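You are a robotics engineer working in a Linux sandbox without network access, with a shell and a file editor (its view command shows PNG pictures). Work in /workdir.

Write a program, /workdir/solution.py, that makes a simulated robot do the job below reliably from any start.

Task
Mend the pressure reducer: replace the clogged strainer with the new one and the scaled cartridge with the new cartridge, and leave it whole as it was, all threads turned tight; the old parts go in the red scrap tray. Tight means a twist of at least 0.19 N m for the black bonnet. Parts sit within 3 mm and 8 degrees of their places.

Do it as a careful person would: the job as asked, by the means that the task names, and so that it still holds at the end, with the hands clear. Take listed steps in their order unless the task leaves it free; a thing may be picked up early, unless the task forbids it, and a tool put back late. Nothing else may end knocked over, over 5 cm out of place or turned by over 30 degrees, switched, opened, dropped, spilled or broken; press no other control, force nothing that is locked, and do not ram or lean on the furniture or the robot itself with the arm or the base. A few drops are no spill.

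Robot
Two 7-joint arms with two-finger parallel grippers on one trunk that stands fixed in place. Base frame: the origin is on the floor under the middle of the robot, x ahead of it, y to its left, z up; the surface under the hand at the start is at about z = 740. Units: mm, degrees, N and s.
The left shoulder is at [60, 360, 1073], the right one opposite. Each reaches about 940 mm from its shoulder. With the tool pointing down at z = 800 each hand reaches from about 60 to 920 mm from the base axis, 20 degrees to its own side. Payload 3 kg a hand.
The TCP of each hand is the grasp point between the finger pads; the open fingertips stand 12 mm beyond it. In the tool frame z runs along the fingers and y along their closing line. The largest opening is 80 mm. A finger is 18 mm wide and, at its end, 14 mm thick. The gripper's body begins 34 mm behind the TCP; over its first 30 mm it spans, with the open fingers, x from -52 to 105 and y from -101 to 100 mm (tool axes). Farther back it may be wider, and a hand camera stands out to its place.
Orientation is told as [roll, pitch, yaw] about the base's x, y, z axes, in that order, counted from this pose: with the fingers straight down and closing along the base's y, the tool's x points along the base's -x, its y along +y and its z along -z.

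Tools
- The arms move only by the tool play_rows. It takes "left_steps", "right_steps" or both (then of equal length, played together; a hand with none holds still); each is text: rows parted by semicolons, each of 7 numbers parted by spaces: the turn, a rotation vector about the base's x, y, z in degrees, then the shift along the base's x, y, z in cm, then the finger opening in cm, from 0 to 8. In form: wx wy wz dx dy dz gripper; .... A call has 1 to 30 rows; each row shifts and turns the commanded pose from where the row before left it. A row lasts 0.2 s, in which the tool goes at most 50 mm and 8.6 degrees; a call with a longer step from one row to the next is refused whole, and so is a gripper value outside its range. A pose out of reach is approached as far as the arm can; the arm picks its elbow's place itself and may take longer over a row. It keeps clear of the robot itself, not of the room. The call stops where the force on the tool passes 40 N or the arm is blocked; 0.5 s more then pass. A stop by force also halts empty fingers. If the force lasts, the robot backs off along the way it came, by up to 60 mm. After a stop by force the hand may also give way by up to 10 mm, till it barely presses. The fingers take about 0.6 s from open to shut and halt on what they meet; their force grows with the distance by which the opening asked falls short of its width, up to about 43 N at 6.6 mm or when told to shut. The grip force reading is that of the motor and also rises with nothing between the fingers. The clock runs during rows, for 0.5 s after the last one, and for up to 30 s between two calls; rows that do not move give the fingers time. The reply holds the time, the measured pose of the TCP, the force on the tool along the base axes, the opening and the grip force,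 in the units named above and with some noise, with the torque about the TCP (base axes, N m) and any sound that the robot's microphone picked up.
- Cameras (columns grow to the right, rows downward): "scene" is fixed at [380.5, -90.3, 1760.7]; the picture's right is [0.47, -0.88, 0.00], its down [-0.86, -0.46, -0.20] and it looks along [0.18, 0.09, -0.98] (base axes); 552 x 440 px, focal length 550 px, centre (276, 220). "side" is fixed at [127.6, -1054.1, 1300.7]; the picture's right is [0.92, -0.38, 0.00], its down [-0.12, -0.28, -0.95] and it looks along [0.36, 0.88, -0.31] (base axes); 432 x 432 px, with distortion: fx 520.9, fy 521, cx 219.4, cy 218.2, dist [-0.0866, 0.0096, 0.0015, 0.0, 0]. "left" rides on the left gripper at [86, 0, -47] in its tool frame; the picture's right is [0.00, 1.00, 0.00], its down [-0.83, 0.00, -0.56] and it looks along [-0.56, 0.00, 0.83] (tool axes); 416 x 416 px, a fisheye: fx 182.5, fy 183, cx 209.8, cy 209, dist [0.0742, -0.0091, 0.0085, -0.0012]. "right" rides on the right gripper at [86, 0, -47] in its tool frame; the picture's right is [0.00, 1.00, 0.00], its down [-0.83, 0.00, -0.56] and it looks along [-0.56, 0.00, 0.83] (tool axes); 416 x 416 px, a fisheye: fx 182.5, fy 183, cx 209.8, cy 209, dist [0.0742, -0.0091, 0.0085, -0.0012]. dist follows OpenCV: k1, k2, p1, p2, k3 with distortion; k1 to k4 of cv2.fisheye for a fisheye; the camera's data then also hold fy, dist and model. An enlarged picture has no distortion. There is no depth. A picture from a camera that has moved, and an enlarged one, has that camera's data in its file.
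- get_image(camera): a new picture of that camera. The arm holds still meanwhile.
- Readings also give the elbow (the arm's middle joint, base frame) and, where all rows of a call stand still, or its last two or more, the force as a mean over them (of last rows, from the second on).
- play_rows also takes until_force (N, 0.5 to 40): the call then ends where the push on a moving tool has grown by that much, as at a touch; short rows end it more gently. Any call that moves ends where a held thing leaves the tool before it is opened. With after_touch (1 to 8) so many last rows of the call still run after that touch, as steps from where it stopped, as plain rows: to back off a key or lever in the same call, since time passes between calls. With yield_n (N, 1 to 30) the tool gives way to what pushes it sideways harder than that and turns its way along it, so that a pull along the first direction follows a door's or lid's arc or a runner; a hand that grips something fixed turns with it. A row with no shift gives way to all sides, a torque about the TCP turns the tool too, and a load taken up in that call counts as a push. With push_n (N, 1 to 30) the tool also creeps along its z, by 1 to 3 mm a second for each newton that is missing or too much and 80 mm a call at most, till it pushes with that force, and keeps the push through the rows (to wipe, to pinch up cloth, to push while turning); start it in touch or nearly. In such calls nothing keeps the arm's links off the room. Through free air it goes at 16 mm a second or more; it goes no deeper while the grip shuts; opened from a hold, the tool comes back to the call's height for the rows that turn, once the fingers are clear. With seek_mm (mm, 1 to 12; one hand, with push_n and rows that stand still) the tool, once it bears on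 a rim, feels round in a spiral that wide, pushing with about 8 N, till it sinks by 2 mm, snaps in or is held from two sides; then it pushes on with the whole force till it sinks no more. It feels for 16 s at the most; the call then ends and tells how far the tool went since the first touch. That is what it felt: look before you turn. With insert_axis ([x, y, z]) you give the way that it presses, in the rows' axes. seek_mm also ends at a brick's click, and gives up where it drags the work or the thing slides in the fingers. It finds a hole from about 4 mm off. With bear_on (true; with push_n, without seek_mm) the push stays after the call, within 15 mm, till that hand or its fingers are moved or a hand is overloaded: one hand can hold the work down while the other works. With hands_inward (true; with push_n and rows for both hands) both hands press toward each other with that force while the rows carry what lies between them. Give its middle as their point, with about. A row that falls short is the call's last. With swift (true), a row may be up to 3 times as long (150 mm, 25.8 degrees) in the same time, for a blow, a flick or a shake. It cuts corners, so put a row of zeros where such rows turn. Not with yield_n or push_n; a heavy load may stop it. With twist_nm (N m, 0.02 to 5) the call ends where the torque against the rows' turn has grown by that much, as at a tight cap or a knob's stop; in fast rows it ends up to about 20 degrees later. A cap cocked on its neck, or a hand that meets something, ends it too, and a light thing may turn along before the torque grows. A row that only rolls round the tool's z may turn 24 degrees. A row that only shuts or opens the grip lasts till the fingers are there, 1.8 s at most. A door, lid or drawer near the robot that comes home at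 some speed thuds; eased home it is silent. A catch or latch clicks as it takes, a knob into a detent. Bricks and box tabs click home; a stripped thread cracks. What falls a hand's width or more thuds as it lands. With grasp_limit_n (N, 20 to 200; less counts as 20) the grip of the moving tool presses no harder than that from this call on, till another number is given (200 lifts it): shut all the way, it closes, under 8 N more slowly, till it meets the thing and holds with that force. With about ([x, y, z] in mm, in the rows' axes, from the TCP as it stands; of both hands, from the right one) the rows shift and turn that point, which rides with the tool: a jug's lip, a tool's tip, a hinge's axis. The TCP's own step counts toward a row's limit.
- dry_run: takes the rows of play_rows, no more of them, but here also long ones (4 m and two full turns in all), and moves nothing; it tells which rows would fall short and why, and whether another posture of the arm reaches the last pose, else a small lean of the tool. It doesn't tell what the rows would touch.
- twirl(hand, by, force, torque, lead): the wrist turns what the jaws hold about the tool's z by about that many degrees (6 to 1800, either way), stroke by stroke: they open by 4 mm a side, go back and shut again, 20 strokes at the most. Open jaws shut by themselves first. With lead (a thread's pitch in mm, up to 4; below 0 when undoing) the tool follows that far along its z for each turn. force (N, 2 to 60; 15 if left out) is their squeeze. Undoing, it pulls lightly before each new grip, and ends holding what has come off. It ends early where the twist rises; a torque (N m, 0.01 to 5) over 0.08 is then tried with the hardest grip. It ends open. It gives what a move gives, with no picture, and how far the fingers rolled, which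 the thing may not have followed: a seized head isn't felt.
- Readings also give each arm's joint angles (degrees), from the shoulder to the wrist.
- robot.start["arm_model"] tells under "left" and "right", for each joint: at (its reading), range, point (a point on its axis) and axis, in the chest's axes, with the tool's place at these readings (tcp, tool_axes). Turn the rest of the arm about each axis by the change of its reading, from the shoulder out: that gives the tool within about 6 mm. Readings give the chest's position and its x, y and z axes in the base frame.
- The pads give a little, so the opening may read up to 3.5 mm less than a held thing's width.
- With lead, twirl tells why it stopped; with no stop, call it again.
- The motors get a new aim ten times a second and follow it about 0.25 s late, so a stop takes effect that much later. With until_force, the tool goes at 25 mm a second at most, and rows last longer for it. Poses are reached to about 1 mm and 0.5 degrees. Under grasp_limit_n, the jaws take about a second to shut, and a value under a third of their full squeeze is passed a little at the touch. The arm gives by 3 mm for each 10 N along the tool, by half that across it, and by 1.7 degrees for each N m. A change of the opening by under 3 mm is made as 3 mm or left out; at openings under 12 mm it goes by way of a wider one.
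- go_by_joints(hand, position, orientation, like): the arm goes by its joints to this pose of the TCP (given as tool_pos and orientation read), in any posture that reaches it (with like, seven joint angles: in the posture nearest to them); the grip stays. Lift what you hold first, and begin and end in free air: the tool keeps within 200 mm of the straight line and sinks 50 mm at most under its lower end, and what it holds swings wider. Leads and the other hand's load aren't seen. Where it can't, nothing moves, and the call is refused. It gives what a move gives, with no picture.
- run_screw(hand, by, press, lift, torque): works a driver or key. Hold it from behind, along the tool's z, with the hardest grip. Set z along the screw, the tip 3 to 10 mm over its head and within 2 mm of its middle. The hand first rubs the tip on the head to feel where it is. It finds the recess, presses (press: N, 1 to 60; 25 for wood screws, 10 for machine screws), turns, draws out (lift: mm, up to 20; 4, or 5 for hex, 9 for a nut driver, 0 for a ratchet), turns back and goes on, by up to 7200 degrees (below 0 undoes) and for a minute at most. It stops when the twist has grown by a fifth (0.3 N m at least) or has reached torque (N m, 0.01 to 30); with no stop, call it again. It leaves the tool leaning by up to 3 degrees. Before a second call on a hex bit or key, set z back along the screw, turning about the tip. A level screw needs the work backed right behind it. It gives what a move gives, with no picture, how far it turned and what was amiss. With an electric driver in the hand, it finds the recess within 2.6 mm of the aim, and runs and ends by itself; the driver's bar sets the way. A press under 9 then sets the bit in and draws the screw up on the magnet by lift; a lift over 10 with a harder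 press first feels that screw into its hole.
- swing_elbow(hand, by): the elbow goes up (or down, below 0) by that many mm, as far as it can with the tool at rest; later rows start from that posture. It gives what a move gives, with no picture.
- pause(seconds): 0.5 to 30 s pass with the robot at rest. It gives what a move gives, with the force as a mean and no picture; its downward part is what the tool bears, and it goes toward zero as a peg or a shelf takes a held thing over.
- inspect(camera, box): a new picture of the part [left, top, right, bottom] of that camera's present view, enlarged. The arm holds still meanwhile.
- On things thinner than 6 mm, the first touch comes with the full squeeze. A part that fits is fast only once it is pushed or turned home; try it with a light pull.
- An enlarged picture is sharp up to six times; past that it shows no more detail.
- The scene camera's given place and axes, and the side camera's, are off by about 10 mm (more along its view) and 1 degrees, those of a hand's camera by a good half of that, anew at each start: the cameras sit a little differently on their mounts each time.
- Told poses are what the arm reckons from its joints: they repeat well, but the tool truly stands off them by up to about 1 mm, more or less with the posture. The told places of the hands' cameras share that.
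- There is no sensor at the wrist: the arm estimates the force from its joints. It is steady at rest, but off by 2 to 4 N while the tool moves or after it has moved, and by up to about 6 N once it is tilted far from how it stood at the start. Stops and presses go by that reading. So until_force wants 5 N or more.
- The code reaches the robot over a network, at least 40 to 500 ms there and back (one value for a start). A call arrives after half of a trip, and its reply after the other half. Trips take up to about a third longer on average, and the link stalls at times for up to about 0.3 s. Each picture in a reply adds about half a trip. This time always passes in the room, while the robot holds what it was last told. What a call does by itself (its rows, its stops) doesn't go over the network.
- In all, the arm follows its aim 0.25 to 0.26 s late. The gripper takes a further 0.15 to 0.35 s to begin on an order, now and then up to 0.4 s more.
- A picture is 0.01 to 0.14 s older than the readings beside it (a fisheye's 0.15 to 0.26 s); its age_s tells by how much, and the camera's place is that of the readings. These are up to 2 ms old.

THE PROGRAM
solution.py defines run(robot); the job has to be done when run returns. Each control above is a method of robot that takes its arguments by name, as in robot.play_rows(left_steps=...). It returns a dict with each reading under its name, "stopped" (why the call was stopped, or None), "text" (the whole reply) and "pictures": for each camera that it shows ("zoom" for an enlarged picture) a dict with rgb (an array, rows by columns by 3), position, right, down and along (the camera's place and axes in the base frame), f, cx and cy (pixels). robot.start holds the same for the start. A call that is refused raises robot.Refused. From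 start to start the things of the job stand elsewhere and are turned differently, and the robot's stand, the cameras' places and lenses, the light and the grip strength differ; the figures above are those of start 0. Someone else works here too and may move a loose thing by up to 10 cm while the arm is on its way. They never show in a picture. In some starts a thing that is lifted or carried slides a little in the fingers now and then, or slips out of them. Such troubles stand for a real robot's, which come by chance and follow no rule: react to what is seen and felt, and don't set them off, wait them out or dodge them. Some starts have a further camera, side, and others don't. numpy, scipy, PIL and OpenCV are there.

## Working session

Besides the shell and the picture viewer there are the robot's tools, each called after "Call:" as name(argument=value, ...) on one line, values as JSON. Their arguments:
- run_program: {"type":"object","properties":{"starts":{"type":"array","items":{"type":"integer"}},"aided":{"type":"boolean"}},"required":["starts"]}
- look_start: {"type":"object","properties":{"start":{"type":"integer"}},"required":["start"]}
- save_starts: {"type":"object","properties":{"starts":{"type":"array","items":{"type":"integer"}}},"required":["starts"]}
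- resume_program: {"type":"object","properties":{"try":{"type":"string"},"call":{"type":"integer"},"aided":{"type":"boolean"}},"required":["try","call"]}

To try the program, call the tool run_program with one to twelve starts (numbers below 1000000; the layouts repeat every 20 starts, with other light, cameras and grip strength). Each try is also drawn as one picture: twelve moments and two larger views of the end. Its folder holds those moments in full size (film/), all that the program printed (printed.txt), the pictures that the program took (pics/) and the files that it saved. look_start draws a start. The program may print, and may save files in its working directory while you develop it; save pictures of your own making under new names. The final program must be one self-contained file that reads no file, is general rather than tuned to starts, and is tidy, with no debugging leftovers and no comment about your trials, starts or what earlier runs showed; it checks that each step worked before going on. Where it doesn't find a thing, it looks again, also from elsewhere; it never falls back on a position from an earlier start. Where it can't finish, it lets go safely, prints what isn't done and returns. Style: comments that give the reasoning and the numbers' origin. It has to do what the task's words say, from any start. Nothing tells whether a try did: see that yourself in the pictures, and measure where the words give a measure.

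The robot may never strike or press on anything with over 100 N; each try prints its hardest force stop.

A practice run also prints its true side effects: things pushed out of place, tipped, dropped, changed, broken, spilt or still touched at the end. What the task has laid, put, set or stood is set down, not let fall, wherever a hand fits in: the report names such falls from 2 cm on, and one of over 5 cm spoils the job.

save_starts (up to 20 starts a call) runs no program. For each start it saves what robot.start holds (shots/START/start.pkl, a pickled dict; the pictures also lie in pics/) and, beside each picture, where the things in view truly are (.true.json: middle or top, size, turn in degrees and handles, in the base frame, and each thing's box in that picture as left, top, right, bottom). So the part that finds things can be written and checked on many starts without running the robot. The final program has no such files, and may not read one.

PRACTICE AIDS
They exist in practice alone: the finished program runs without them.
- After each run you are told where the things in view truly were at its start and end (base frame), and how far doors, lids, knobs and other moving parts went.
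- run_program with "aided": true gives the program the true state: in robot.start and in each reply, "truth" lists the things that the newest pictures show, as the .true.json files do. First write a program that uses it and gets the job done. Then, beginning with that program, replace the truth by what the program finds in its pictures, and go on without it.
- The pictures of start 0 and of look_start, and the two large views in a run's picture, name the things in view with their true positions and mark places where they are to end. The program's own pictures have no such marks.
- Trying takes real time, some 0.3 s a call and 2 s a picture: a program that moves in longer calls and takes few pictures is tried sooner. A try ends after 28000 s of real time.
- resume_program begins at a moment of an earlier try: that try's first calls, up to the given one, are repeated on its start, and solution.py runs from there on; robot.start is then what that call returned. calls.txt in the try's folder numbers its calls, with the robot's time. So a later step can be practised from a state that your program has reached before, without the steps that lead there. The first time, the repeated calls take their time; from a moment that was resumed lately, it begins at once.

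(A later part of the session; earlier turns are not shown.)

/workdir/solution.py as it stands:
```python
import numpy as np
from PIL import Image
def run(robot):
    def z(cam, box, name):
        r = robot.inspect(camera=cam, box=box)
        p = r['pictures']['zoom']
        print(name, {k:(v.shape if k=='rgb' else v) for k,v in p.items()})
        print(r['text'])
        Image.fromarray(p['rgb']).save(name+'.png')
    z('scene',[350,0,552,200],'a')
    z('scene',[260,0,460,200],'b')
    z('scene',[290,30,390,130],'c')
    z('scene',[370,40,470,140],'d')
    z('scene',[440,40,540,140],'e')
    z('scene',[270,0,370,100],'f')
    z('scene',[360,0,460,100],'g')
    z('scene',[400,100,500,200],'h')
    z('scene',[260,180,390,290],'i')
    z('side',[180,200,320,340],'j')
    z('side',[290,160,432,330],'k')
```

Call:
run_program(starts=[2], aided=true)

```text
start 2: the program ran to its end; ended at 4 s after 11 calls; force stops 0; side effects: none; picture: runs/002_start2/film.png
truly, at the start (base frame, mm): new strainer middle [450.0, -10.0, 759.0], turned 8.0 degrees; new cartridge middle [617.0, -148.0, 769.0], turned 52.0 degrees; black bonnet middle [535.0, -35.0, 857.0], turned -90.0 degrees; scrap top [464.0, 152.0, 744.0], turned -99.0 degrees; red scrap tray middle [464.0, 152.0, 754.0], turned -99.0 degrees; bright copper tee middle [447.0, 286.0, 749.0], turned 175.0 degrees; red-handled ball valve middle [504.0, 349.0, 765.0], turned -84.0 degrees; long cut tube middle [592.0, 260.0, 754.0], turned 0.0 degrees
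truly, at the end (base frame, mm): new strainer middle [450.0, -10.0, 759.0], turned 8.0 degrees; new cartridge middle [617.0, -148.0, 769.0], turned 52.0 degrees; black bonnet middle [535.0, -35.0, 857.0], turned -90.0 degrees; scrap top [464.0, 152.0, 744.0], turned -99.0 degrees; red scrap tray middle [464.0, 152.0, 754.0], turned -99.0 degrees; bright copper tee middle [447.0, 286.0, 749.0], turned 175.0 degrees; red-handled ball valve middle [504.0, 349.0, 765.0], turned -84.0 degrees; long cut tube middle [592.0, 260.0, 754.0], turned 0.0 degrees
gb': (440, 552, 3)}
4.40 times; it has an f, cx and cy of its own
d {'position': array([ 315.6,  -39.1, 1752.3]), 'right': array([ 0.4221, -0.9065,  0.    ]), 'down': array([-0.8862, -0.4126, -0.2107]), 'along': array([ 0.191 ,  0.0889, -0.9776]), 'f': 2392.7, 'cx': -357.6, 'cy': 792.0, 'age_s': 0.113, 'rgb': (440, 552, 3)}
4.40 times; it has an f, cx and cy of its own
e {'position': array([ 315.6,  -39.1, 1752.3]), 'right': array([ 0.4221, -0.9065,  0.    ]), 'down': array([-0.8862, -0.4126, -0.2107]), 'along': array([ 0.191 ,  0.0889, -0.9776]), 'f': 2392.7, 'cx': -662.4, 'cy': 792.0, 'age_s': 0.122, 'rgb': (440, 552, 3)}
4.40 times; it has an f, cx and cy of its own
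f {'position': array([ 315.6,  -39.1, 1752.3]), 'right': array([ 0.4221, -0.9065,  0.    ]), 'down': array([-0.8862, -0.4126, -0.2107]), 'along': array([ 0.191 ,  0.0889, -0.9776]), 'f': 2392.7, 'cx': 82.4, 'cy': 968.0, 'age_s': 0.064, 'rgb': (440, 552, 3)}
4.40 times; it has an f, cx and cy of its own
g {'position': array([ 315.6,  -39.1, 1752.3]), 'right': array([ 0.4221, -0.9065,  0.    ]), 'down': array([-0.8862, -0.4126, -0.2107]), 'along': array([ 0.191 ,  0.0889, -0.9776]), 'f': 2392.7, 'cx': -313.6, 'cy': 968.0, 'age_s': 0.093, 'rgb': (440, 552, 3)}
4.40 times; it has an f, cx and cy of its own
h {'position': array([ 315.6,  -39.1, 1752.3]), 'right': array([ 0.4221, -0.9065,  0.    ]), 'down': array([-0.8862, -0.4126, -0.2107]), 'along': array([ 0.191 ,  0.0889, -0.9776]), 'f': 2392.7, 'cx': -489.6, 'cy': 528.0, 'age_s': 0.102, 'rgb': (440, 552, 3)}
4.40 times; it has an f, cx and cy of its own
i {'position': array([ 315.6,  -39.1, 1752.3]), 'right': array([ 0.4221, -0.9065,  0.    ]), 'down': array([-0.8862, -0.4126, -0.2107]), 'along': array([ 0.191 ,  0.0889, -0.9776]), 'f': 2175.2, 'cx': 80.0, 'cy': 160.0, 'age_s': 0.065, 'rgb': (440, 552, 3)}
4.00 times; it has an f, cx and cy of its own
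j {'position': array([ 115.8, -695.5, 1248.3]), 'right': array([ 0.891, -0.454,  0.   ]), 'down': array([-0.1476, -0.2897, -0.9456]), 'along': array([ 0.4293,  0.8426, -0.3252]), 'f': 1346.9, 'cx': 121.2, 'cy': 55.9, 'age_s': 0.111, 'rgb': (432, 432, 3)}
3.06 times; it has an f, cx and cy of its own
k {'position': array([ 115.8, -695.5, 1248.3]), 'right': array([ 0.891, -0.454,  0.   ]), 'down': array([-0.1476, -0.2897, -0.9456]), 'along': array([ 0.4293,  0.8426, -0.3252]), 'f': 1092.9, 'cx': -137.6, 'cy': 147.9, 'age_s': 0.1, 'rgb': (432, 432, 3)}
2.48 times; it has an f, cx and cy of its own
```

```bash
cd /workdir; ls runs/002_start2 runs/002_start2/*/; cat > /workdir/mont.py <<'EOF'
import sys, numpy as np
from PIL import Image, ImageDraw
def mont(files, out, cols=3, scale=1.0, label=True):
    ims=[Image.open(f).convert('RGB') for f in files]
    ims=[i.resize((int(i.width*scale),int(i.height*scale)),Image.LANCZOS) for i in ims]
    W=max(i.width for i in ims);H=max(i.height for i in ims)
    rows=(len(ims)+cols-1)//cols
    M=Image.new('RGB',(W*cols,H*rows))
    d=ImageDraw.Draw(M)
    for k,i in enumerate(ims):
        M.paste(i,((k%cols)*W,(k//cols)*H))
        if label: d.text(((k%cols)*W+3,(k//cols)*H+2),'/'.join(files[k].split('/')[-3:]),fill=(255,255,0))
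    M.save(out)
if __name__=='__main__':
    mont(sys.argv[4:],sys.argv[1],int(sys.argv[2]),float(sys.argv[3]))
EOF
cd runs/002_start2; python3 ../../mont.py /tmp/a.png 3 1 a.png b.png c.png d.png e.png f.png;  python3 ../../mont.py /tmp/b.png 3 1 g.png h.png i.png j.png k.png
```

```text
runs/002_start2:
a.png
b.png
c.png
calls.txt
d.png
e.png
f.png
film
film.png
g.png
h.png
i.png
j.png
k.png
pics
printed.txt
solution.py

runs/002_start2/film/:
00_0s.png
01_0s.png
02_0s.png
03_0s.png
04_0s.png
05_0s.png
06_4s.png
07_4s.png
08_4s.png
09_4s.png
10_4s.png
11_4s.png

runs/002_start2/pics/:
000_left.json
000_left.png
000_right.json
000_right.png
000_scene.json
000_scene.png
000_side.json
000_side.png
001_zoom.json
001_zoom.png
002_zoom.json
002_zoom.png
003_zoom.json
003_zoom.png
004_zoom.json
004_zoom.png
005_zoom.json
005_zoom.png
006_zoom.json
006_zoom.png
007_zoom.json
007_zoom.png
008_zoom.json
008_zoom.png
009_zoom.json
009_zoom.png
010_zoom.json
010_zoom.png
011_zoom.json
011_zoom.png
```

View /tmp/a.png

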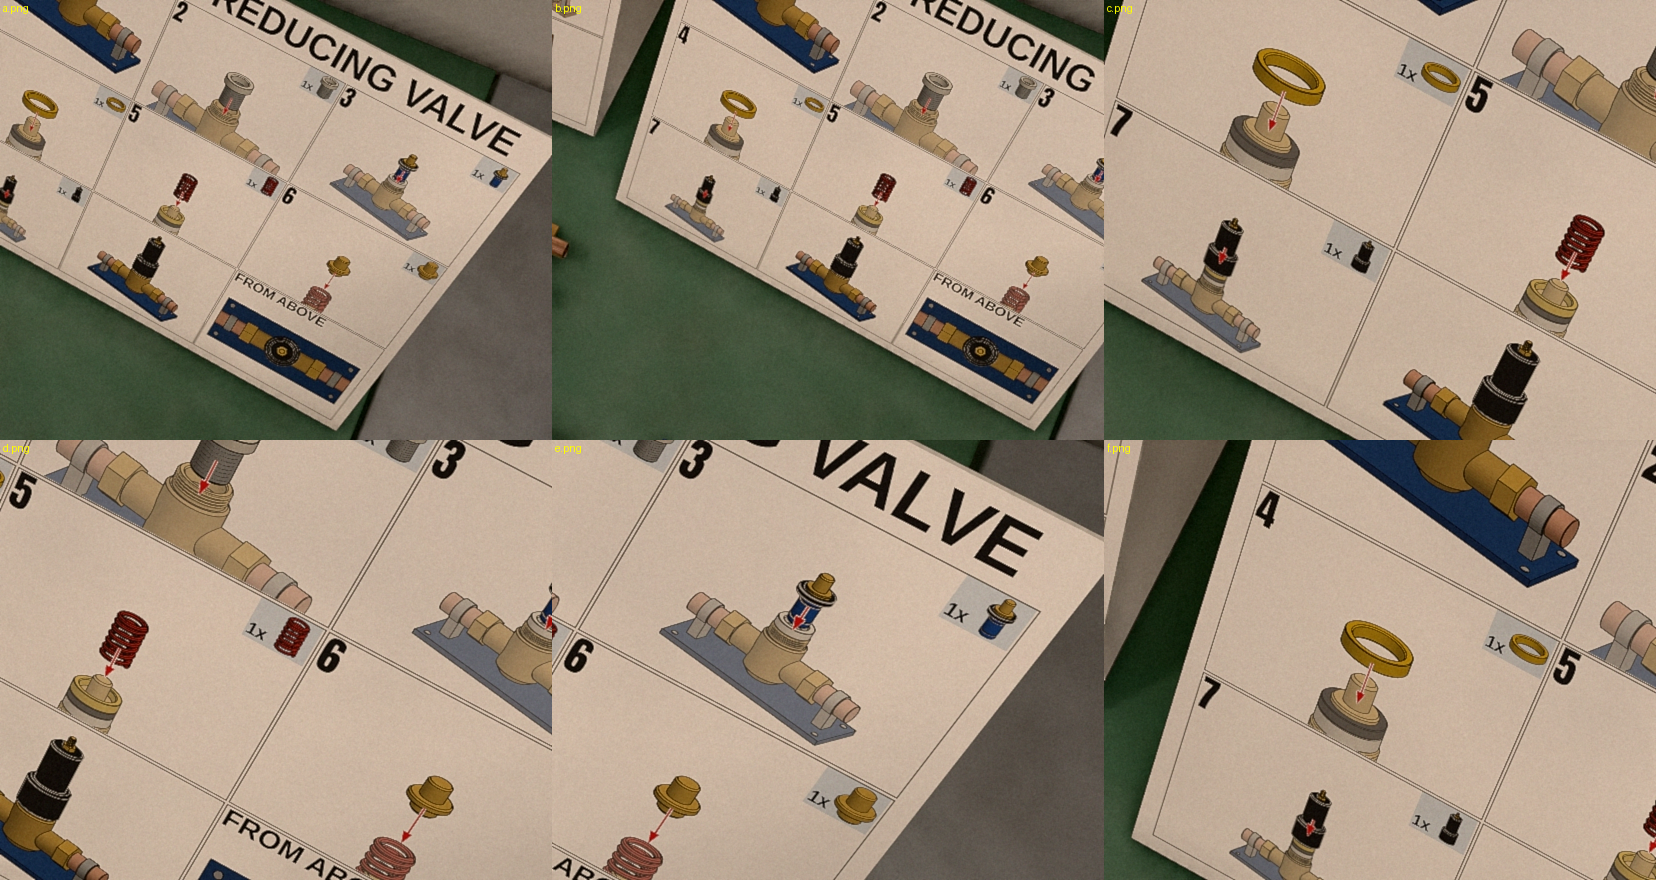

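View /tmp/b.png

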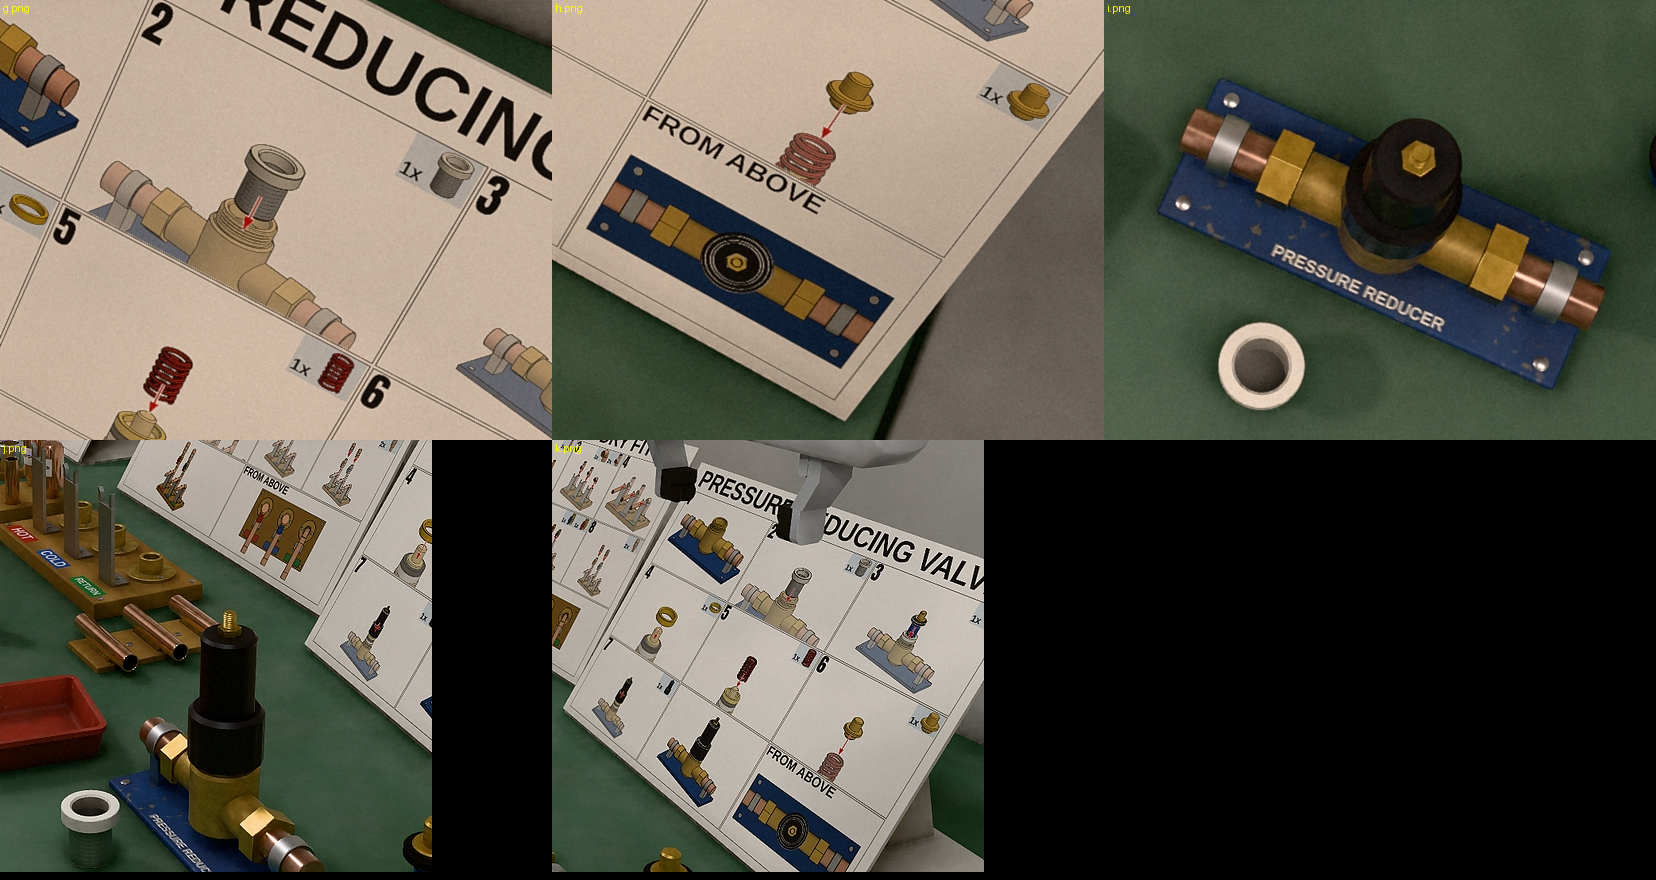

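```bash
cd /workdir; mkdir -p dev; cat > dev/lib0.py <<'EOF'
import numpy as np, json, math
from PIL import Image
from scipy.spatial.transform import Rotation as Rot
R0 = np.diag([-1.0, 1.0, -1.0])
def rpy2R(o):
    return Rot.from_euler('xyz', o, degrees=True).as_matrix() @ R0
class B:
    def __init__(s, robot):
        s.r = robot; s.last = robot.start; s.grip = {h: s.last[h+'_finger_gap'] for h in ('left','right')}
        s.truth = {}
        s.note(s.last)
    def note(s, r):
        if 'left_tool_pos' in r or 'right_tool_pos' in r:
            s.last = {**s.last, **r}
        for t in r.get('truth', []) or []:
            s.truth[t['name']] = t
        return r
    def pos(s, h): return np.array(s.last[h+'_tool_pos'], float)
    def R(s, h): return rpy2R(s.last[h+'_orientation'])
    def show(s, h, tag=''):
        L = s.last
        print(tag, 't', L['time'], L[h+'_tool_pos'], L[h+'_orientation'], 'F', L[h+'_wrist_force'], 'T', L[h+'_torque'], 'gap', L[h+'_finger_gap'], L[h+'_gripper_force'], 'J', L[h+'_joint angles'], 'stop', L['stopped'])
    def rows(s, h, rows, **kw):
        txt = '; '.join(' '.join('%.4f' % v for v in r) for r in rows)
        return s.note(s.r.play_rows(**{h+'_steps': txt}, **kw))
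    def move(s, h, p=None, o=None, grip=None, step=40, astep=8, **kw):
        if grip is not None: s.grip[h] = grip
        d = np.zeros(3) if p is None else np.array(p, float) - s.pos(h)
        w = np.zeros(3) if o is None else Rot.from_matrix(rpy2R(o) @ s.R(h).T).as_rotvec(degrees=True)
        n = max(1, math.ceil(np.linalg.norm(d)/step), math.ceil(np.linalg.norm(w)/astep))
        row = list(w/n) + list(d/n/10) + [min(8, s.grip[h]/10)]
        while n > 0:
            r = s.rows(h, [row]*min(n, 30), **kw); n -= 30
            if r['stopped']: break
        return r
    def img(s, cam, name=None):
        r = s.note(s.r.get_image(camera=cam))
        if name: Image.fromarray(r['pictures'][cam]['rgb']).save(name+'.png')
        return r['pictures'][cam]
    def zoom(s, cam, box, name=None):
        r = s.note(s.r.inspect(camera=cam, box=[int(v) for v in box]))
        if name: Image.fromarray(r['pictures']['zoom']['rgb']).save(name+'.png')
        return r['pictures']['zoom']
def project(c, P):
    P = np.asarray(P, float) - c['position']
    x, y, z = P @ c['right'], P @ c['down'], P @ c['along']
    fy = c.get('fy', c['f'])
    if c.get('model') == 'fisheye':
        r = np.hypot(x, y); t = np.arctan2(r, z); k = c['dist']
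        td = t*(1+k[0]*t**2+k[1]*t**4+k[2]*t**6+k[3]*t**8)
        a, b = x/np.maximum(r,1e-9)*td, y/np.maximum(r,1e-9)*td
    else:
        a, b = x/z, y/z
        if c.get('model') == 'radial':
            k1,k2,p1,p2,k3 = c['dist']; r2 = a*a+b*b; q = 1+k1*r2+k2*r2**2+k3*r2**3
            a, b = a*q+2*p1*a*b+p2*(r2+2*a*a), b*q+p1*(r2+2*b*b)+2*p2*a*b
    return np.stack([c['f']*a+c['cx'], fy*b+c['cy']], -1)
def zoom_at(b, cam, cdata, P, half, name=None):
    u, v = project(cdata, P)
    return b.zoom(cam, [u-half, v-half, u+half, v+half], name)
EOF
cat > dev/e1.py <<'EOF'
def run(robot):
    b = B(robot)
    side = robot.start['pictures']['side']
    c = np.array(b.truth['black bonnet']['centre'])
    zoom_at(b, 'side', side, c+[0,0,-20], 45, 's0')
    r = b.move('right', [c[0], c[1], 960], [0,0,0])
    print(r['text'], r.keys(), r['pictures'].keys())
    b.show('right')
    p = b.img('right', 'h0')
    z = zoom_at(b, 'right', p, c, 60, 'h0z'); print({k:v for k,v in z.items() if k!='rgb'})
    r = b.move('right', [c[0], c[1], 880], [0,0,0], step=20)
    b.show('right')
    p = b.img('right', 'h1')
    z = zoom_at(b, 'right', p, c, 100, 'h1z'); print({k:v for k,v in z.items() if k!='rgb'})
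    zoom_at(b, 'side', side, c, 45, 's1')
    r = b.move('right', grip=0)
    print(r['text'])
    zoom_at(b, 'side', side, c, 45, 's2')
    p = b.img('right', 'h2')
    r = b.note(robot.twirl(hand='right', by=-90, force=40, lead=-1.5))
    print(r['text'])
    b.img('side')
    print(b.truth['black bonnet'])
    zoom_at(b, 'side', side, c, 45, 's3')
EOF
cat dev/lib0.py dev/e1.py > solution.py
```

```text
(no output)
```

Call:
run_program(starts=[2], aided=true)

```text
start 2: the program ran to its end; ended at 24 s after 14 calls; force stops 0; side effects: none; picture: runs/003_start2/film.png
truly, at the start (base frame, mm): new strainer middle [450.0, -10.0, 759.0], turned 8.0 degrees; new cartridge middle [617.0, -148.0, 769.0], turned 52.0 degrees; black bonnet middle [535.0, -35.0, 857.0], turned -90.0 degrees; scrap top [464.0, 152.0, 744.0], turned -99.0 degrees; red scrap tray middle [464.0, 152.0, 754.0], turned -99.0 degrees; bright copper tee middle [447.0, 286.0, 749.0], turned 175.0 degrees; red-handled ball valve middle [504.0, 349.0, 765.0], turned -84.0 degrees; long cut tube middle [592.0, 260.0, 754.0], turned 0.0 degrees
truly, at the end (base frame, mm): new strainer middle [450.0, -10.0, 759.0], turned 8.0 degrees; new cartridge middle [617.0, -148.0, 769.0], turned 52.0 degrees; black bonnet middle [535.0, -35.0, 858.0], turned 0.0 degrees; scrap top [464.0, 152.0, 744.0], turned -99.0 degrees; red scrap tray middle [464.0, 152.0, 754.0], turned -99.0 degrees; pressure reducer leaflet middle [828.0, -24.0, 873.0], turned -96.0 degrees; long cut tube middle [592.0, 260.0, 754.0], turned 0.0 degrees; long cut tube middle [640.0, 260.0, 754.0], turned 0.0 degrees; long cut tube middle [688.0, 260.0, 754.0], turned 0.0 degrees; bright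 copper tee middle [447.0, 286.0, 749.0], turned 175.0 degrees; red-handled ball valve middle [504.0, 349.0, 765.0], turned -84.0 degrees
.8, 0.5] T [0.04, 0.08, 0.06] gap 80.1 0.1 J [17.6, 13.0, 17.3, 119.7, -5.4, 48.1, 38.1] stop None
{'position': array([ 449.1,  -35.7, 1005.6]), 'right': array([-1.1e-03,  1.0e+00, -9.0e-04]), 'down': array([0.8277, 0.0014, 0.561 ]), 'along': array([ 5.610e-01, -2.000e-04, -8.277e-01]), 'f': 588.5, 'cx': 207.1, 'cy': 254.7, 'age_s': 0.209}
 t 4.7 [534.7, -35.1, 879.6] [-0.1, 0.1, 0.1] F [1.0, 0.8, 1.4] T [-0.18, 0.17, 0.12] gap 80.1 0.1 J [18.9, 21.2, 15.5, 121.8, -9.1, 38.2, 40.6] stop None
{'position': array([448.7, -35.5, 926.1]), 'right': array([-1.7e-03,  1.0e+00, -9.0e-04]), 'down': array([0.8275, 0.0019, 0.5614]), 'along': array([ 5.614e-01,  2.000e-04, -8.275e-01]), 'f': 275.2, 'cx': 207.2, 'cy': 84.4, 'age_s': 0.22}
time: 7.5
left_tool_pos: [479.3, 202.2, 1185.1]
left_orientation: [0.0, 0.0, 0.1]
left_wrist_force: [-0.3, 0.3, -1.2]
left_mean force: [-0.31, 0.25, -1.18]
left_torque: [-0.03, -0.14, 0.03]
left_finger_gap: 80.1
left_gripper_force: 0.2
left_joint angles: [10.6, -20.7, 8.6, 123.3, 3.1, 77.1, 18.0]
left_elbow: [22.9, 354.0, 1396.9]
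right_tool_pos: [534.7, -34.9, 880.0]
right_orientation: [-0.1, 0.0, 0.0]
right_wrist_force: [1.1, 1.8, 1.2]
right_mean force: [1.08, 1.19, 1.21]
right_torque: [-0.14, 0.14, 0.12]
right_finger_gap: 35.0
right_gripper_force: 29.9
right_joint angles: [19.0, 21.1, 15.5, 121.8, -9.1, 38.1, 40.6]
right_elbow: [231.0, -278.0, 1338.9]
right joints allow a turn about the tool's z of: [120.0, -280.0]
chest position: [-0.2, 0.0, 1073.0]
chest axes: [[1.0, 0.0, 0.0], [0.0, 1.0, 0.0], [0.0, 0.0, 1.0]]
time: 23.4
left_tool_pos: [479.3, 202.2, 1185.1]
left_orientation: [0.0, 0.0, 0.1]
left_wrist_force: [-0.7, -0.2, -1.3]
left_mean force: [-0.64, 0.0, -1.34]
left_torque: [-0.01, -0.12, 0.01]
left_finger_gap: 80.1
left_gripper_force: 0.1
left_joint angles: [10.6, -20.7, 8.6, 123.3, 3.1, 77.1, 18.0]
left_elbow: [22.9, 354.0, 1396.9]
right_tool_pos: [534.8, -35.2, 880.7]
right_orientation: [-0.5, -0.2, 89.5]
right_wrist_force: [0.7, 0.9, 0.4]
right_mean force: [0.94, 0.39, 0.39]
right_torque: [-0.14, 0.15, 0.11]
right_finger_gap: 54.1
right_gripper_force: 0.0
right_joint angles: [7.6, 22.6, 26.8, 122.0, -16.4, 38.3, -44.0]
right_elbow: [242.9, -297.9, 1335.9]
chest position: [-0.2, 0.0, 1073.0]
chest axes: [[1.0, 0.0, 0.0], [0.0, 1.0, 0.0], [0.0, 0.0, 1.0]]
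fingers rolled: -90.0
strokes: 3
{'name': 'black bonnet', 'centre': [535.0, -35.0, 858.0], 'size': [49.0, 49.0, 102.0], 'yaw': 0.0, 'tilt': 0, 'foot_top_z': [807.0, 909.0]}
```

```bash
cd /workdir/runs/003_start2; head -40 printed.txt; cat calls.txt; python3 ../../mont.py /tmp/a.png 4 1 s0.png s1.png s2.png s3.png h0.png h0z.png h1.png h1z.png
```

```text
time: 2.4
left_tool_pos: [479.3, 202.2, 1185.1]
left_orientation: [0.0, 0.0, 0.1]
left_wrist_force: [0.1, -0.4, -0.2]
left_torque: [0.02, -0.05, -0.02]
left_finger_gap: 80.1
left_gripper_force: 0.0
left_joint angles: [10.6, -20.7, 8.6, 123.4, 3.1, 77.1, 18.0]
left_elbow: [22.9, 354.0, 1396.9]
right_tool_pos: [534.9, -34.9, 959.6]
right_orientation: [-0.2, 0.1, 0.0]
right_wrist_force: [0.1, -0.8, 0.5]
right_torque: [0.04, 0.08, 0.06]
right_finger_gap: 80.1
right_gripper_force: 0.1
right_joint angles: [17.6, 13.0, 17.3, 119.7, -5.4, 48.1, 38.1]
right_elbow: [193.9, -292.1, 1363.0]
right joints allow a turn about the tool's z of: [80.0, -280.0]
chest position: [-0.3, -0.2, 1073.0]
chest axes: [[1.0, 0.0, 0.0001], [0.0, 1.0, 0.0002], [-0.0001, -0.0002, 1.0]] dict_keys(['stopped', 'text', 'time', 'left_tool_pos', 'left_orientation', 'left_wrist_force', 'left_torque', 'left_finger_gap', 'left_gripper_force', 'left_joint angles', 'left_elbow', 'right_tool_pos', 'right_orientation', 'right_wrist_force', 'right_torque', 'right_finger_gap', 'right_gripper_force', 'right_joint angles', 'right_elbow', "right joints allow a turn about the tool's z of", 'chest position', 'chest axes', 'truth', 'pictures']) dict_keys([])
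 t 2.4 [534.9, -34.9, 959.6] [-0.2, 0.1, 0.0] F [0.1, -0.8, 0.5] T [0.04, 0.08, 0.06] gap 80.1 0.1 J [17.6, 13.0, 17.3, 119.7, -5.4, 48.1, 38.1] stop None
{'position': array([ 449.1,  -35.7, 1005.6]), 'right': array([-1.1e-03,  1.0e+00, -9.0e-04]), 'down': array([0.8277, 0.0014, 0.561 ]), 'along': array([ 5.610e-01, -2.000e-04, -8.277e-01]), 'f': 588.5, 'cx': 207.1, 'cy': 254.7, 'age_s': 0.209}
 t 4.7 [534.7, -35.1, 879.6] [-0.1, 0.1, 0.1] F [1.0, 0.8, 1.4] T [-0.18, 0.17, 0.12] gap 80.1 0.1 J [18.9, 21.2, 15.5, 121.8, -9.1, 38.2, 40.6] stop None
{'position': array([448.7, -35.5, 926.1]), 'right': array([-1.7e-03,  1.0e+00, -9.0e-04]), 'down': array([0.8275, 0.0019, 0.5614]), 'along': array([ 5.614e-01,  2.000e-04, -8.275e-01]), 'f': 275.2, 'cx': 207.2, 'cy': 84.4, 'age_s': 0.22}
time: 7.5
left_tool_pos: [479.3, 202.2, 1185.1]
left_orientation: [0.0, 0.0, 0.1]
left_wrist_force: [-0.3, 0.3, -1.2]
left_mean force: [-0.31, 0.25, -1.18]
left_torque: [-0.03, -0.14, 0.03]
left_finger_gap: 80.1
left_gripper_force: 0.2
left_joint angles: [10.6, -20.7, 8.6, 123.3, 3.1, 77.1, 18.0]
left_elbow: [22.9, 354.0, 1396.9]
right_tool_pos: [534.7, -34.9, 880.0]
right_orientation: [-0.1, 0.0, 0.0]
right_wrist_force: [1.1, 1.8, 1.2]
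right_mean force: [1.08, 1.19, 1.21]
right_torque: [-0.14, 0.14, 0.12]
right_finger_gap: 35.0
1 0.1 s inspect
2 2.4 s play_rows
3 2.6 s get_image
4 3.0 s inspect
5 4.7 s play_rows
6 4.8 s get_image
7 5.2 s inspect
8 5.7 s inspect
9 7.5 s play_rows
10 7.7 s inspect
11 8.1 s get_image
12 23.4 s twirl
13 23.5 s get_image
14 23.9 s inspect
```

View /tmp/a.png

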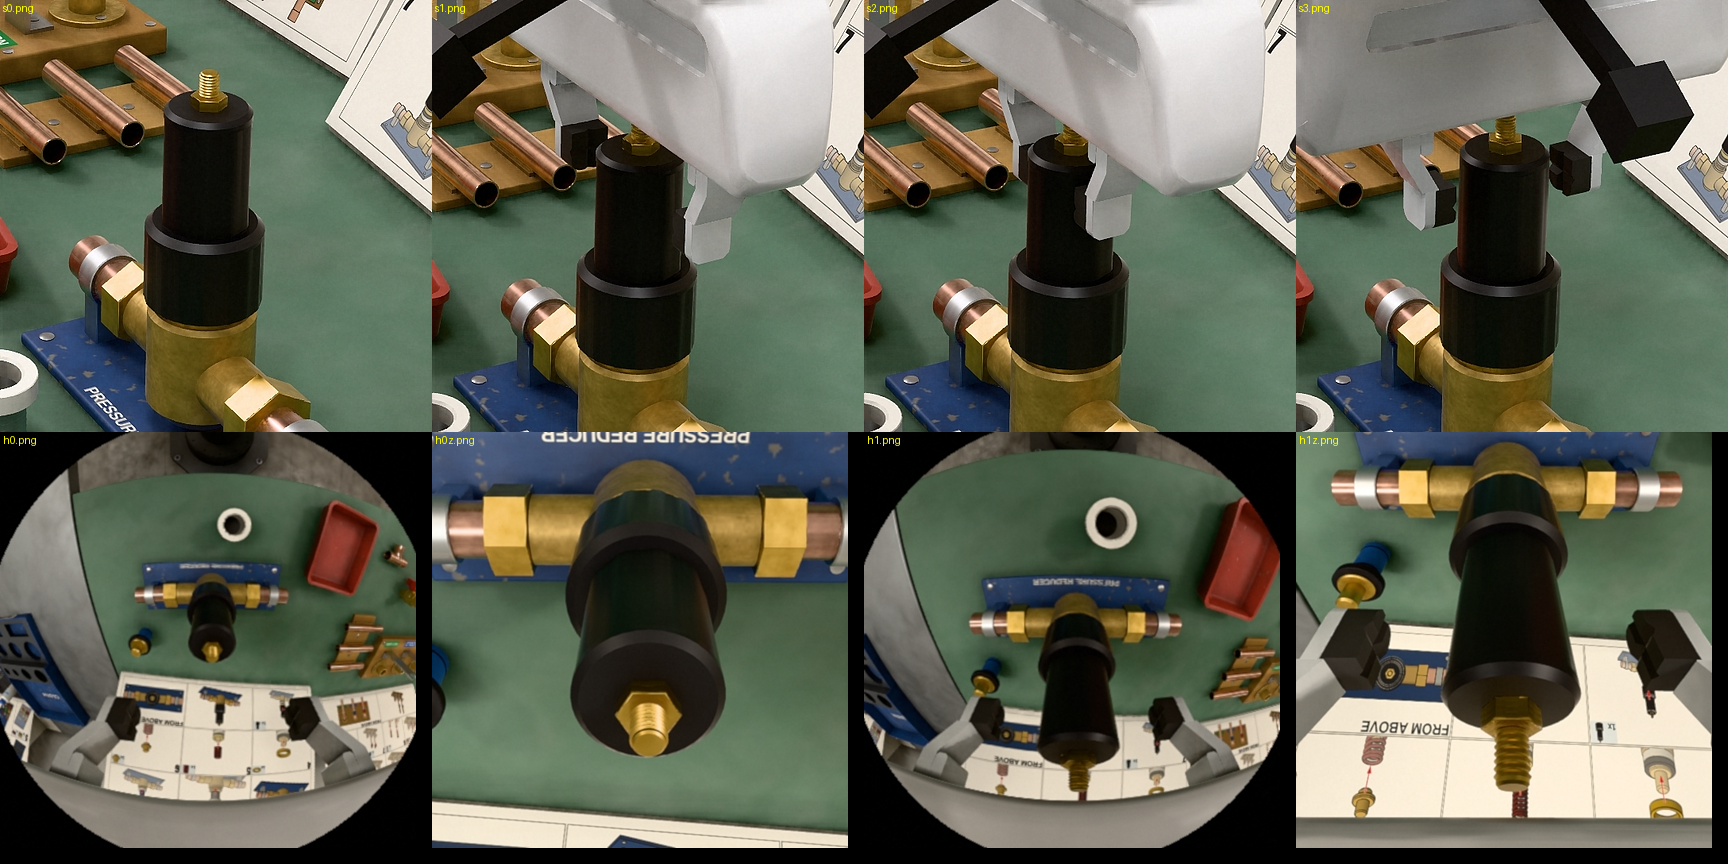

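```bash
cd /workdir; cat > dev/e2.py <<'EOF'
def run(robot):
    b = B(robot)
    side = b.img('side')
    c = np.array([535,-35,857.])
    for i in range(8):
        r = b.note(robot.twirl(hand='right', by=-180, force=40, lead=-2))
        print(r['text'].split('chest axes')[1].split('\n')[1:])
        b.show('right')
        b.img('side')
        print(b.truth['black bonnet'])
        zoom_at(b, 'side', side, c, 45, 's%d'%i)
        if b.last['right_finger_gap'] < 38: break
EOF
cat dev/lib0.py dev/e2.py > solution.py
```

```text
(no output)
```

Call:
resume_program(try="003_start2", call=13, aided=true)

```text
start 2: the program ran to its end; ended at 216 s after 25 calls; force stops 1, the hardest at 44 N; side effects: pv bonnet is still touched; picture: runs/004_start2/film.png
truly, at the start (base frame, mm): new strainer middle [450.0, -10.0, 759.0], turned 8.0 degrees; new cartridge middle [617.0, -148.0, 769.0], turned 52.0 degrees; black bonnet middle [535.0, -35.0, 857.0], turned -90.0 degrees; scrap top [464.0, 152.0, 744.0], turned -99.0 degrees; red scrap tray middle [464.0, 152.0, 754.0], turned -99.0 degrees; bright copper tee middle [447.0, 286.0, 749.0], turned 175.0 degrees; red-handled ball valve middle [504.0, 349.0, 765.0], turned -84.0 degrees; long cut tube middle [592.0, 260.0, 754.0], turned 0.0 degrees
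truly, at the end (base frame, mm): new strainer middle [450.0, -10.0, 759.0], turned 8.0 degrees; new cartridge middle [617.0, -148.0, 769.0], turned 52.0 degrees; black bonnet middle [535.0, -35.0, 864.0], turned 132.0 degrees; scrap top [464.0, 152.0, 744.0], turned -99.0 degrees; red scrap tray middle [464.0, 152.0, 754.0], turned -99.0 degrees; pressure reducer leaflet middle [828.0, -24.0, 873.0], turned -96.0 degrees; long cut tube middle [592.0, 260.0, 754.0], turned 0.0 degrees; long cut tube middle [640.0, 260.0, 754.0], turned 0.0 degrees; bright copper tee middle [447.0, 286.0, 749.0], turned 175.0 degrees; long cut tube middle [688.0, 260.0, 754.0], turned 0.0 degrees; red-handled ball valve middle [504.0, 349.0, 765.0], turned -84.0 degrees
ck bonnet', 'centre': [535.0, -35.0, 860.0], 'size': [49.0, 49.0, 102.0], 'yaw': 0.0, 'tilt': 0, 'foot_top_z': [809.0, 911.0]}
['fingers rolled: -180.0', 'strokes: 3']
 t 95.8 [535.2, -34.7, 884.0] [-0.9, 0.6, 89.8] F [-0.1, 1.0, 0.7] T [-0.21, 0.16, 0.16] gap 54.1 0.1 J [9.5, 22.0, 25.3, 121.7, -16.3, 39.0, -43.9] stop None
{'name': 'black bonnet', 'centre': [535.0, -35.0, 861.0], 'size': [49.0, 49.0, 102.0], 'yaw': 180.0, 'tilt': 0, 'foot_top_z': [810.0, 912.0]}
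['fingers rolled: -180.0', 'strokes: 3']
 t 119.6 [535.0, -35.1, 885.3] [-1.1, 1.2, 90.1] F [0.9, -0.5, -0.9] T [-0.07, -0.01, 0.05] gap 54.1 0.0 J [10.1, 21.8, 24.8, 121.6, -16.8, 39.4, -43.7] stop None
{'name': 'black bonnet', 'centre': [535.0, -35.0, 862.0], 'size': [49.0, 49.0, 102.0], 'yaw': 0.0, 'tilt': 0, 'foot_top_z': [811.0, 913.0]}
['fingers rolled: -180.0', 'strokes: 3']
 t 143.6 [535.2, -35.1, 886.4] [-0.9, 1.6, 90.0] F [1.5, 0.2, -0.7] T [-0.11, 0.23, -0.02] gap 54.1 0.1 J [10.5, 21.7, 24.4, 121.3, -16.7, 40.1, -43.7] stop None
{'name': 'black bonnet', 'centre': [535.0, -35.0, 863.0], 'size': [49.0, 49.0, 102.0], 'yaw': -180.0, 'tilt': 0, 'foot_top_z': [812.0, 914.0]}
['fingers rolled: -180.0', 'strokes: 3']
 t 167.5 [535.1, -34.9, 887.8] [-0.9, 2.1, 90.3] F [0.2, -0.6, -1.6] T [-0.04, 0.11, 0.09] gap 54.1 0.1 J [11.0, 21.6, 24.1, 121.0, -16.9, 40.7, -43.7] stop None
{'name': 'black bonnet', 'centre': [535.0, -35.0, 864.0], 'size': [49.0, 49.0, 102.0], 'yaw': 1.0, 'tilt': 0, 'foot_top_z': [813.0, 915.0]}
['fingers rolled: -180.0', 'strokes: 4']
 t 200.9 [535.2, -34.7, 889.9] [-0.1, 1.8, 93.4] F [1.2, -0.1, 0.2] T [-0.18, 0.24, 0.17] gap 54.1 0.0 J [10.1, 21.7, 25.0, 120.6, -16.0, 41.5, -47.6] stop None
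{'name': 'black bonnet', 'centre': [535.0, -35.0, 864.0], 'size': [49.0, 49.0, 102.0], 'yaw': 172.0, 'tilt': 0, 'foot_top_z': [813.0, 915.0]}
['stops so far: 1, the hardest at 44 N', 'stopped: the force on the tool passed its limit at 44 N (the readings are from after the stop); the commanded pose is now the measured one', 'fingers rolled: -82.0', 'strokes: 3']
 t 215.8 [508.7, -36.8, 888.5] [1.9, -0.8, -172.0] F [-10.3, 0.9, 0.4] T [-0.02, 0.14, 0.18] gap 0.0 21.0 J [-5.7, 22.9, 42.0, 124.4, -24.8, 42.5, -134.8] stop the force on the tool passed its limit at 44 N (the readings are from after the stop); the commanded pose is now the measured one
{'name': 'black bonnet', 'centre': [535.0, -35.0, 864.0], 'size': [49.0, 49.0, 102.0], 'yaw': 132.0, 'tilt': 0, 'foot_top_z': [813.0, 915.0]}
```

```bash
cd /workdir/runs/004_start2; cat printed.txt | head -10; cat calls.txt; python3 ../../mont.py /tmp/a.png 4 1 s?.png
```

```text
['fingers rolled: -180.0', 'strokes: 3']
 t 47.5 [535.1, -34.8, 881.5] [-0.7, -0.1, 89.8] F [-0.3, 2.3, -0.1] T [-0.37, 0.0, 0.07] gap 54.1 0.0 J [8.2, 22.4, 26.3, 121.9, -16.3, 38.3, -44.2] stop None
{'name': 'black bonnet', 'centre': [535.0, -35.0, 859.0], 'size': [49.0, 49.0, 102.0], 'yaw': 180.0, 'tilt': 0, 'foot_top_z': [808.0, 910.0]}
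['fingers rolled: -180.0', 'strokes: 3']
 t 71.8 [535.3, -34.5, 883.1] [-0.9, 0.1, 89.8] F [0.9, 0.4, -1.1] T [-0.24, 0.23, 0.07] gap 54.1 0.1 J [8.8, 22.1, 25.8, 122.0, -16.3, 38.3, -44.1] stop None
{'name': 'black bonnet', 'centre': [535.0, -35.0, 860.0], 'size': [49.0, 49.0, 102.0], 'yaw': 0.0, 'tilt': 0, 'foot_top_z': [809.0, 911.0]}
['fingers rolled: -180.0', 'strokes: 3']
 t 95.8 [535.2, -34.7, 884.0] [-0.9, 0.6, 89.8] F [-0.1, 1.0, 0.7] T [-0.21, 0.16, 0.16] gap 54.1 0.1 J [9.5, 22.0, 25.3, 121.7, -16.3, 39.0, -43.9] stop None
{'name': 'black bonnet', 'centre': [535.0, -35.0, 861.0], 'size': [49.0, 49.0, 102.0], 'yaw': 180.0, 'tilt': 0, 'foot_top_z': [810.0, 912.0]}
['fingers rolled: -180.0', 'strokes: 3']
1 0.1 s inspect
2 2.4 s play_rows
3 2.6 s get_image
4 3.0 s inspect
5 4.7 s play_rows
6 4.8 s get_image
7 5.2 s inspect
8 5.7 s inspect
9 7.5 s play_rows
10 7.7 s inspect
11 8.1 s get_image
12 23.4 s twirl
13 23.5 s get_image
14 23.9 s get_image
15 47.5 s twirl
16 47.7 s get_image
17 48.0 s inspect
18 71.8 s twirl
19 72.0 s get_image
20 72.3 s inspect
21 95.8 s twirl
22 96.0 s get_image
23 96.3 s inspect
24 119.6 s twirl
25 119.8 s get_image
26 120.1 s inspect
27 143.6 s twirl
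28 143.8 s get_image
29 144.1 s inspect
30 167.5 s twirl
31 167.8 s get_image
32 168.1 s inspect
33 200.9 s twirl
34 201.1 s get_image
35 201.4 s inspect
36 215.8 s twirl
37 216.0 s get_image
38 216.3 s inspect
```

View /tmp/a.png

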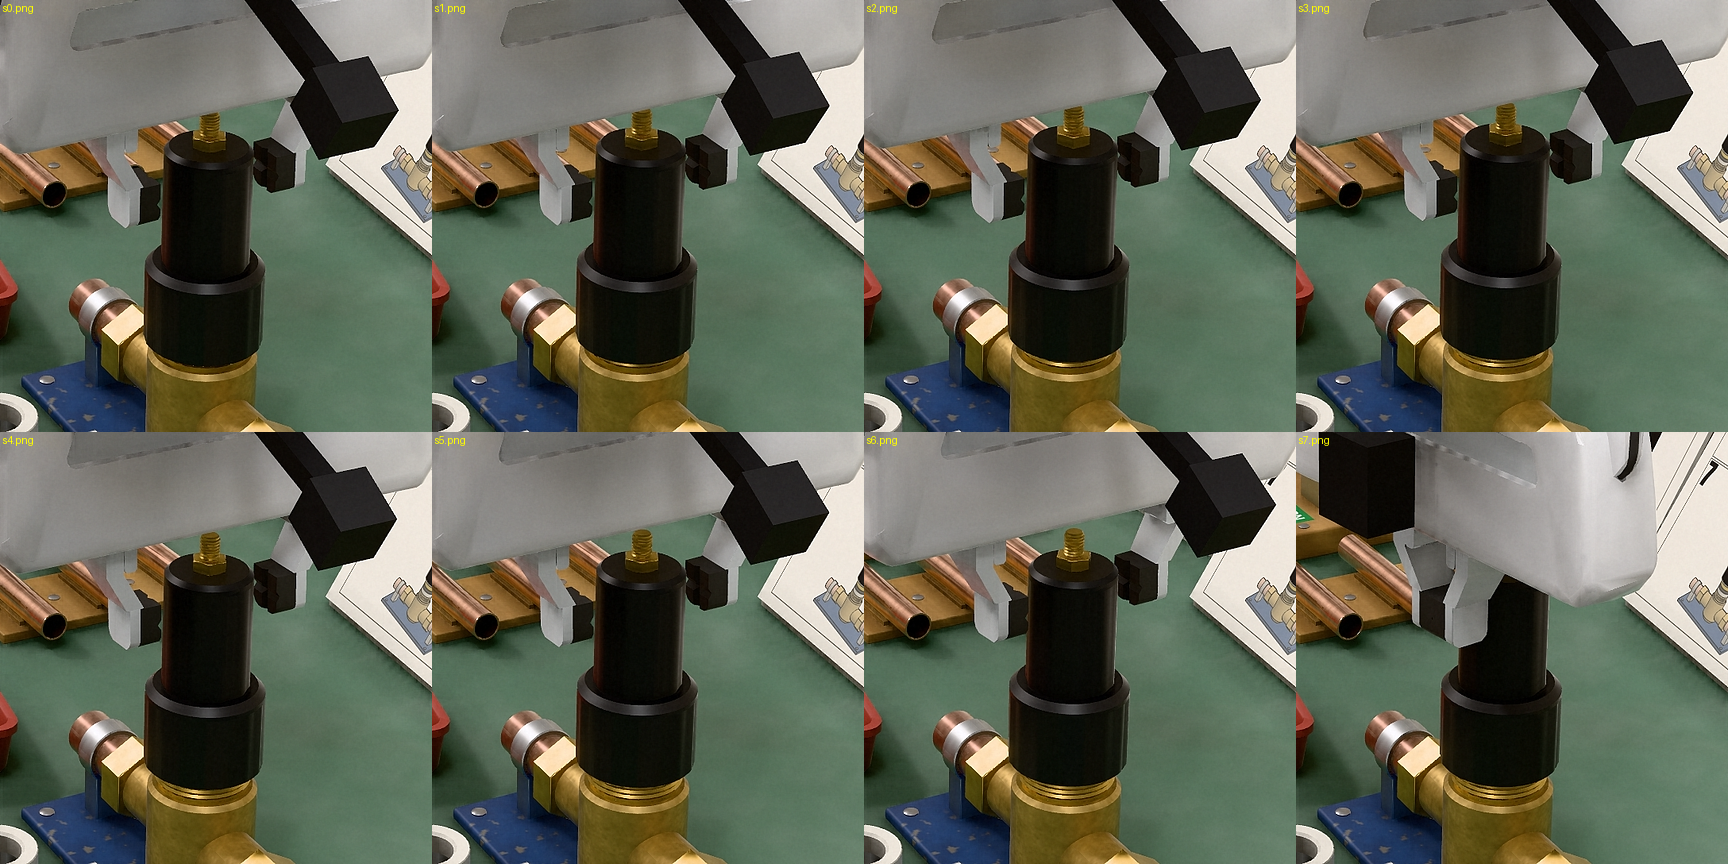

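```bash
cd /workdir; python3 - <<'EOF'
s=open('dev/lib0.py').read()
s=s.replace("""        s.note(s.last)
""","""        s.note(s.last)
        s.cp = {h: s.pos(h) for h in ('left','right')}; s.cR = {h: s.R(h) for h in ('left','right')}
""")
s=s.replace("""        return s.note(s.r.play_rows(**{h+'_steps': txt}, **kw))
""","""        r = s.note(s.r.play_rows(**{h+'_steps': txt}, **kw))
        for q in rows:
            s.cp[h] = s.cp[h] + 10*np.array(q[3:6]); s.cR[h] = Rot.from_rotvec(q[:3], degrees=True).as_matrix() @ s.cR[h]
        extra = r['text'].split('chest axes')[1].split('\\n')[1:]
        if extra: print('   >>', extra)
        if r['stopped'] or 'push_n' in kw or 'yield_n' in kw: s.sync(h)
        return r
    def sync(s, h):
        s.cp[h] = s.pos(h); s.cR[h] = s.R(h)
    def turn(s, h, by, dz=0, astep=20, grip=None, **kw):
        if grip is not None: s.grip[h] = grip
        n = math.ceil(abs(by)/astep)
        return s.rows(h, [[0,0,by/n,0,0,dz/10/n,min(8,s.grip[h]/10)]]*n, **kw)
""")
s=s.replace("np.array(p, float) - s.pos(h)","np.array(p, float) - s.cp[h]").replace("rpy2R(o) @ s.R(h).T","rpy2R(o) @ s.cR[h].T")
open('dev/lib0.py','w').write(s)
EOF
cat > dev/e3.py <<'EOF'
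def run(robot):
    b = B(robot); h='right'
    side = robot.start['pictures']['side']
    c = np.array(b.truth['black bonnet']['centre'])
    b.move('left', [450, 420, 1150], [0,0,0])
    b.move(h, [c[0], c[1], 960], [0,0,-50], grip=55)
    b.move(h, [c[0], c[1], 879], [0,0,-50], step=20)
    b.show(h)
    for i in range(7):
        b.move(h, grip=0); b.show(h, 'grip')
        b.turn(h, 90, 0.5, astep=15); b.show(h, 'turn')
        b.turn(h, 90, 0.5, astep=15); b.show(h, 'turn')
        b.img('side'); print(b.truth['black bonnet'])
        if i == 6: break
        b.move(h, grip=48); b.show(h, 'open')
        b.turn(h, -180, astep=23); b.show(h, 'back')
    for k in range(4):
        b.move(h, b.cp[h]+[0,0,2], step=1); b.show(h, 'lift')
        b.img('side'); print(b.truth['black bonnet'])
    zoom_at(b, 'side', side, c, 45, 's0')
EOF
cat dev/lib0.py dev/e3.py > solution.py
```

```text
(no output)
```

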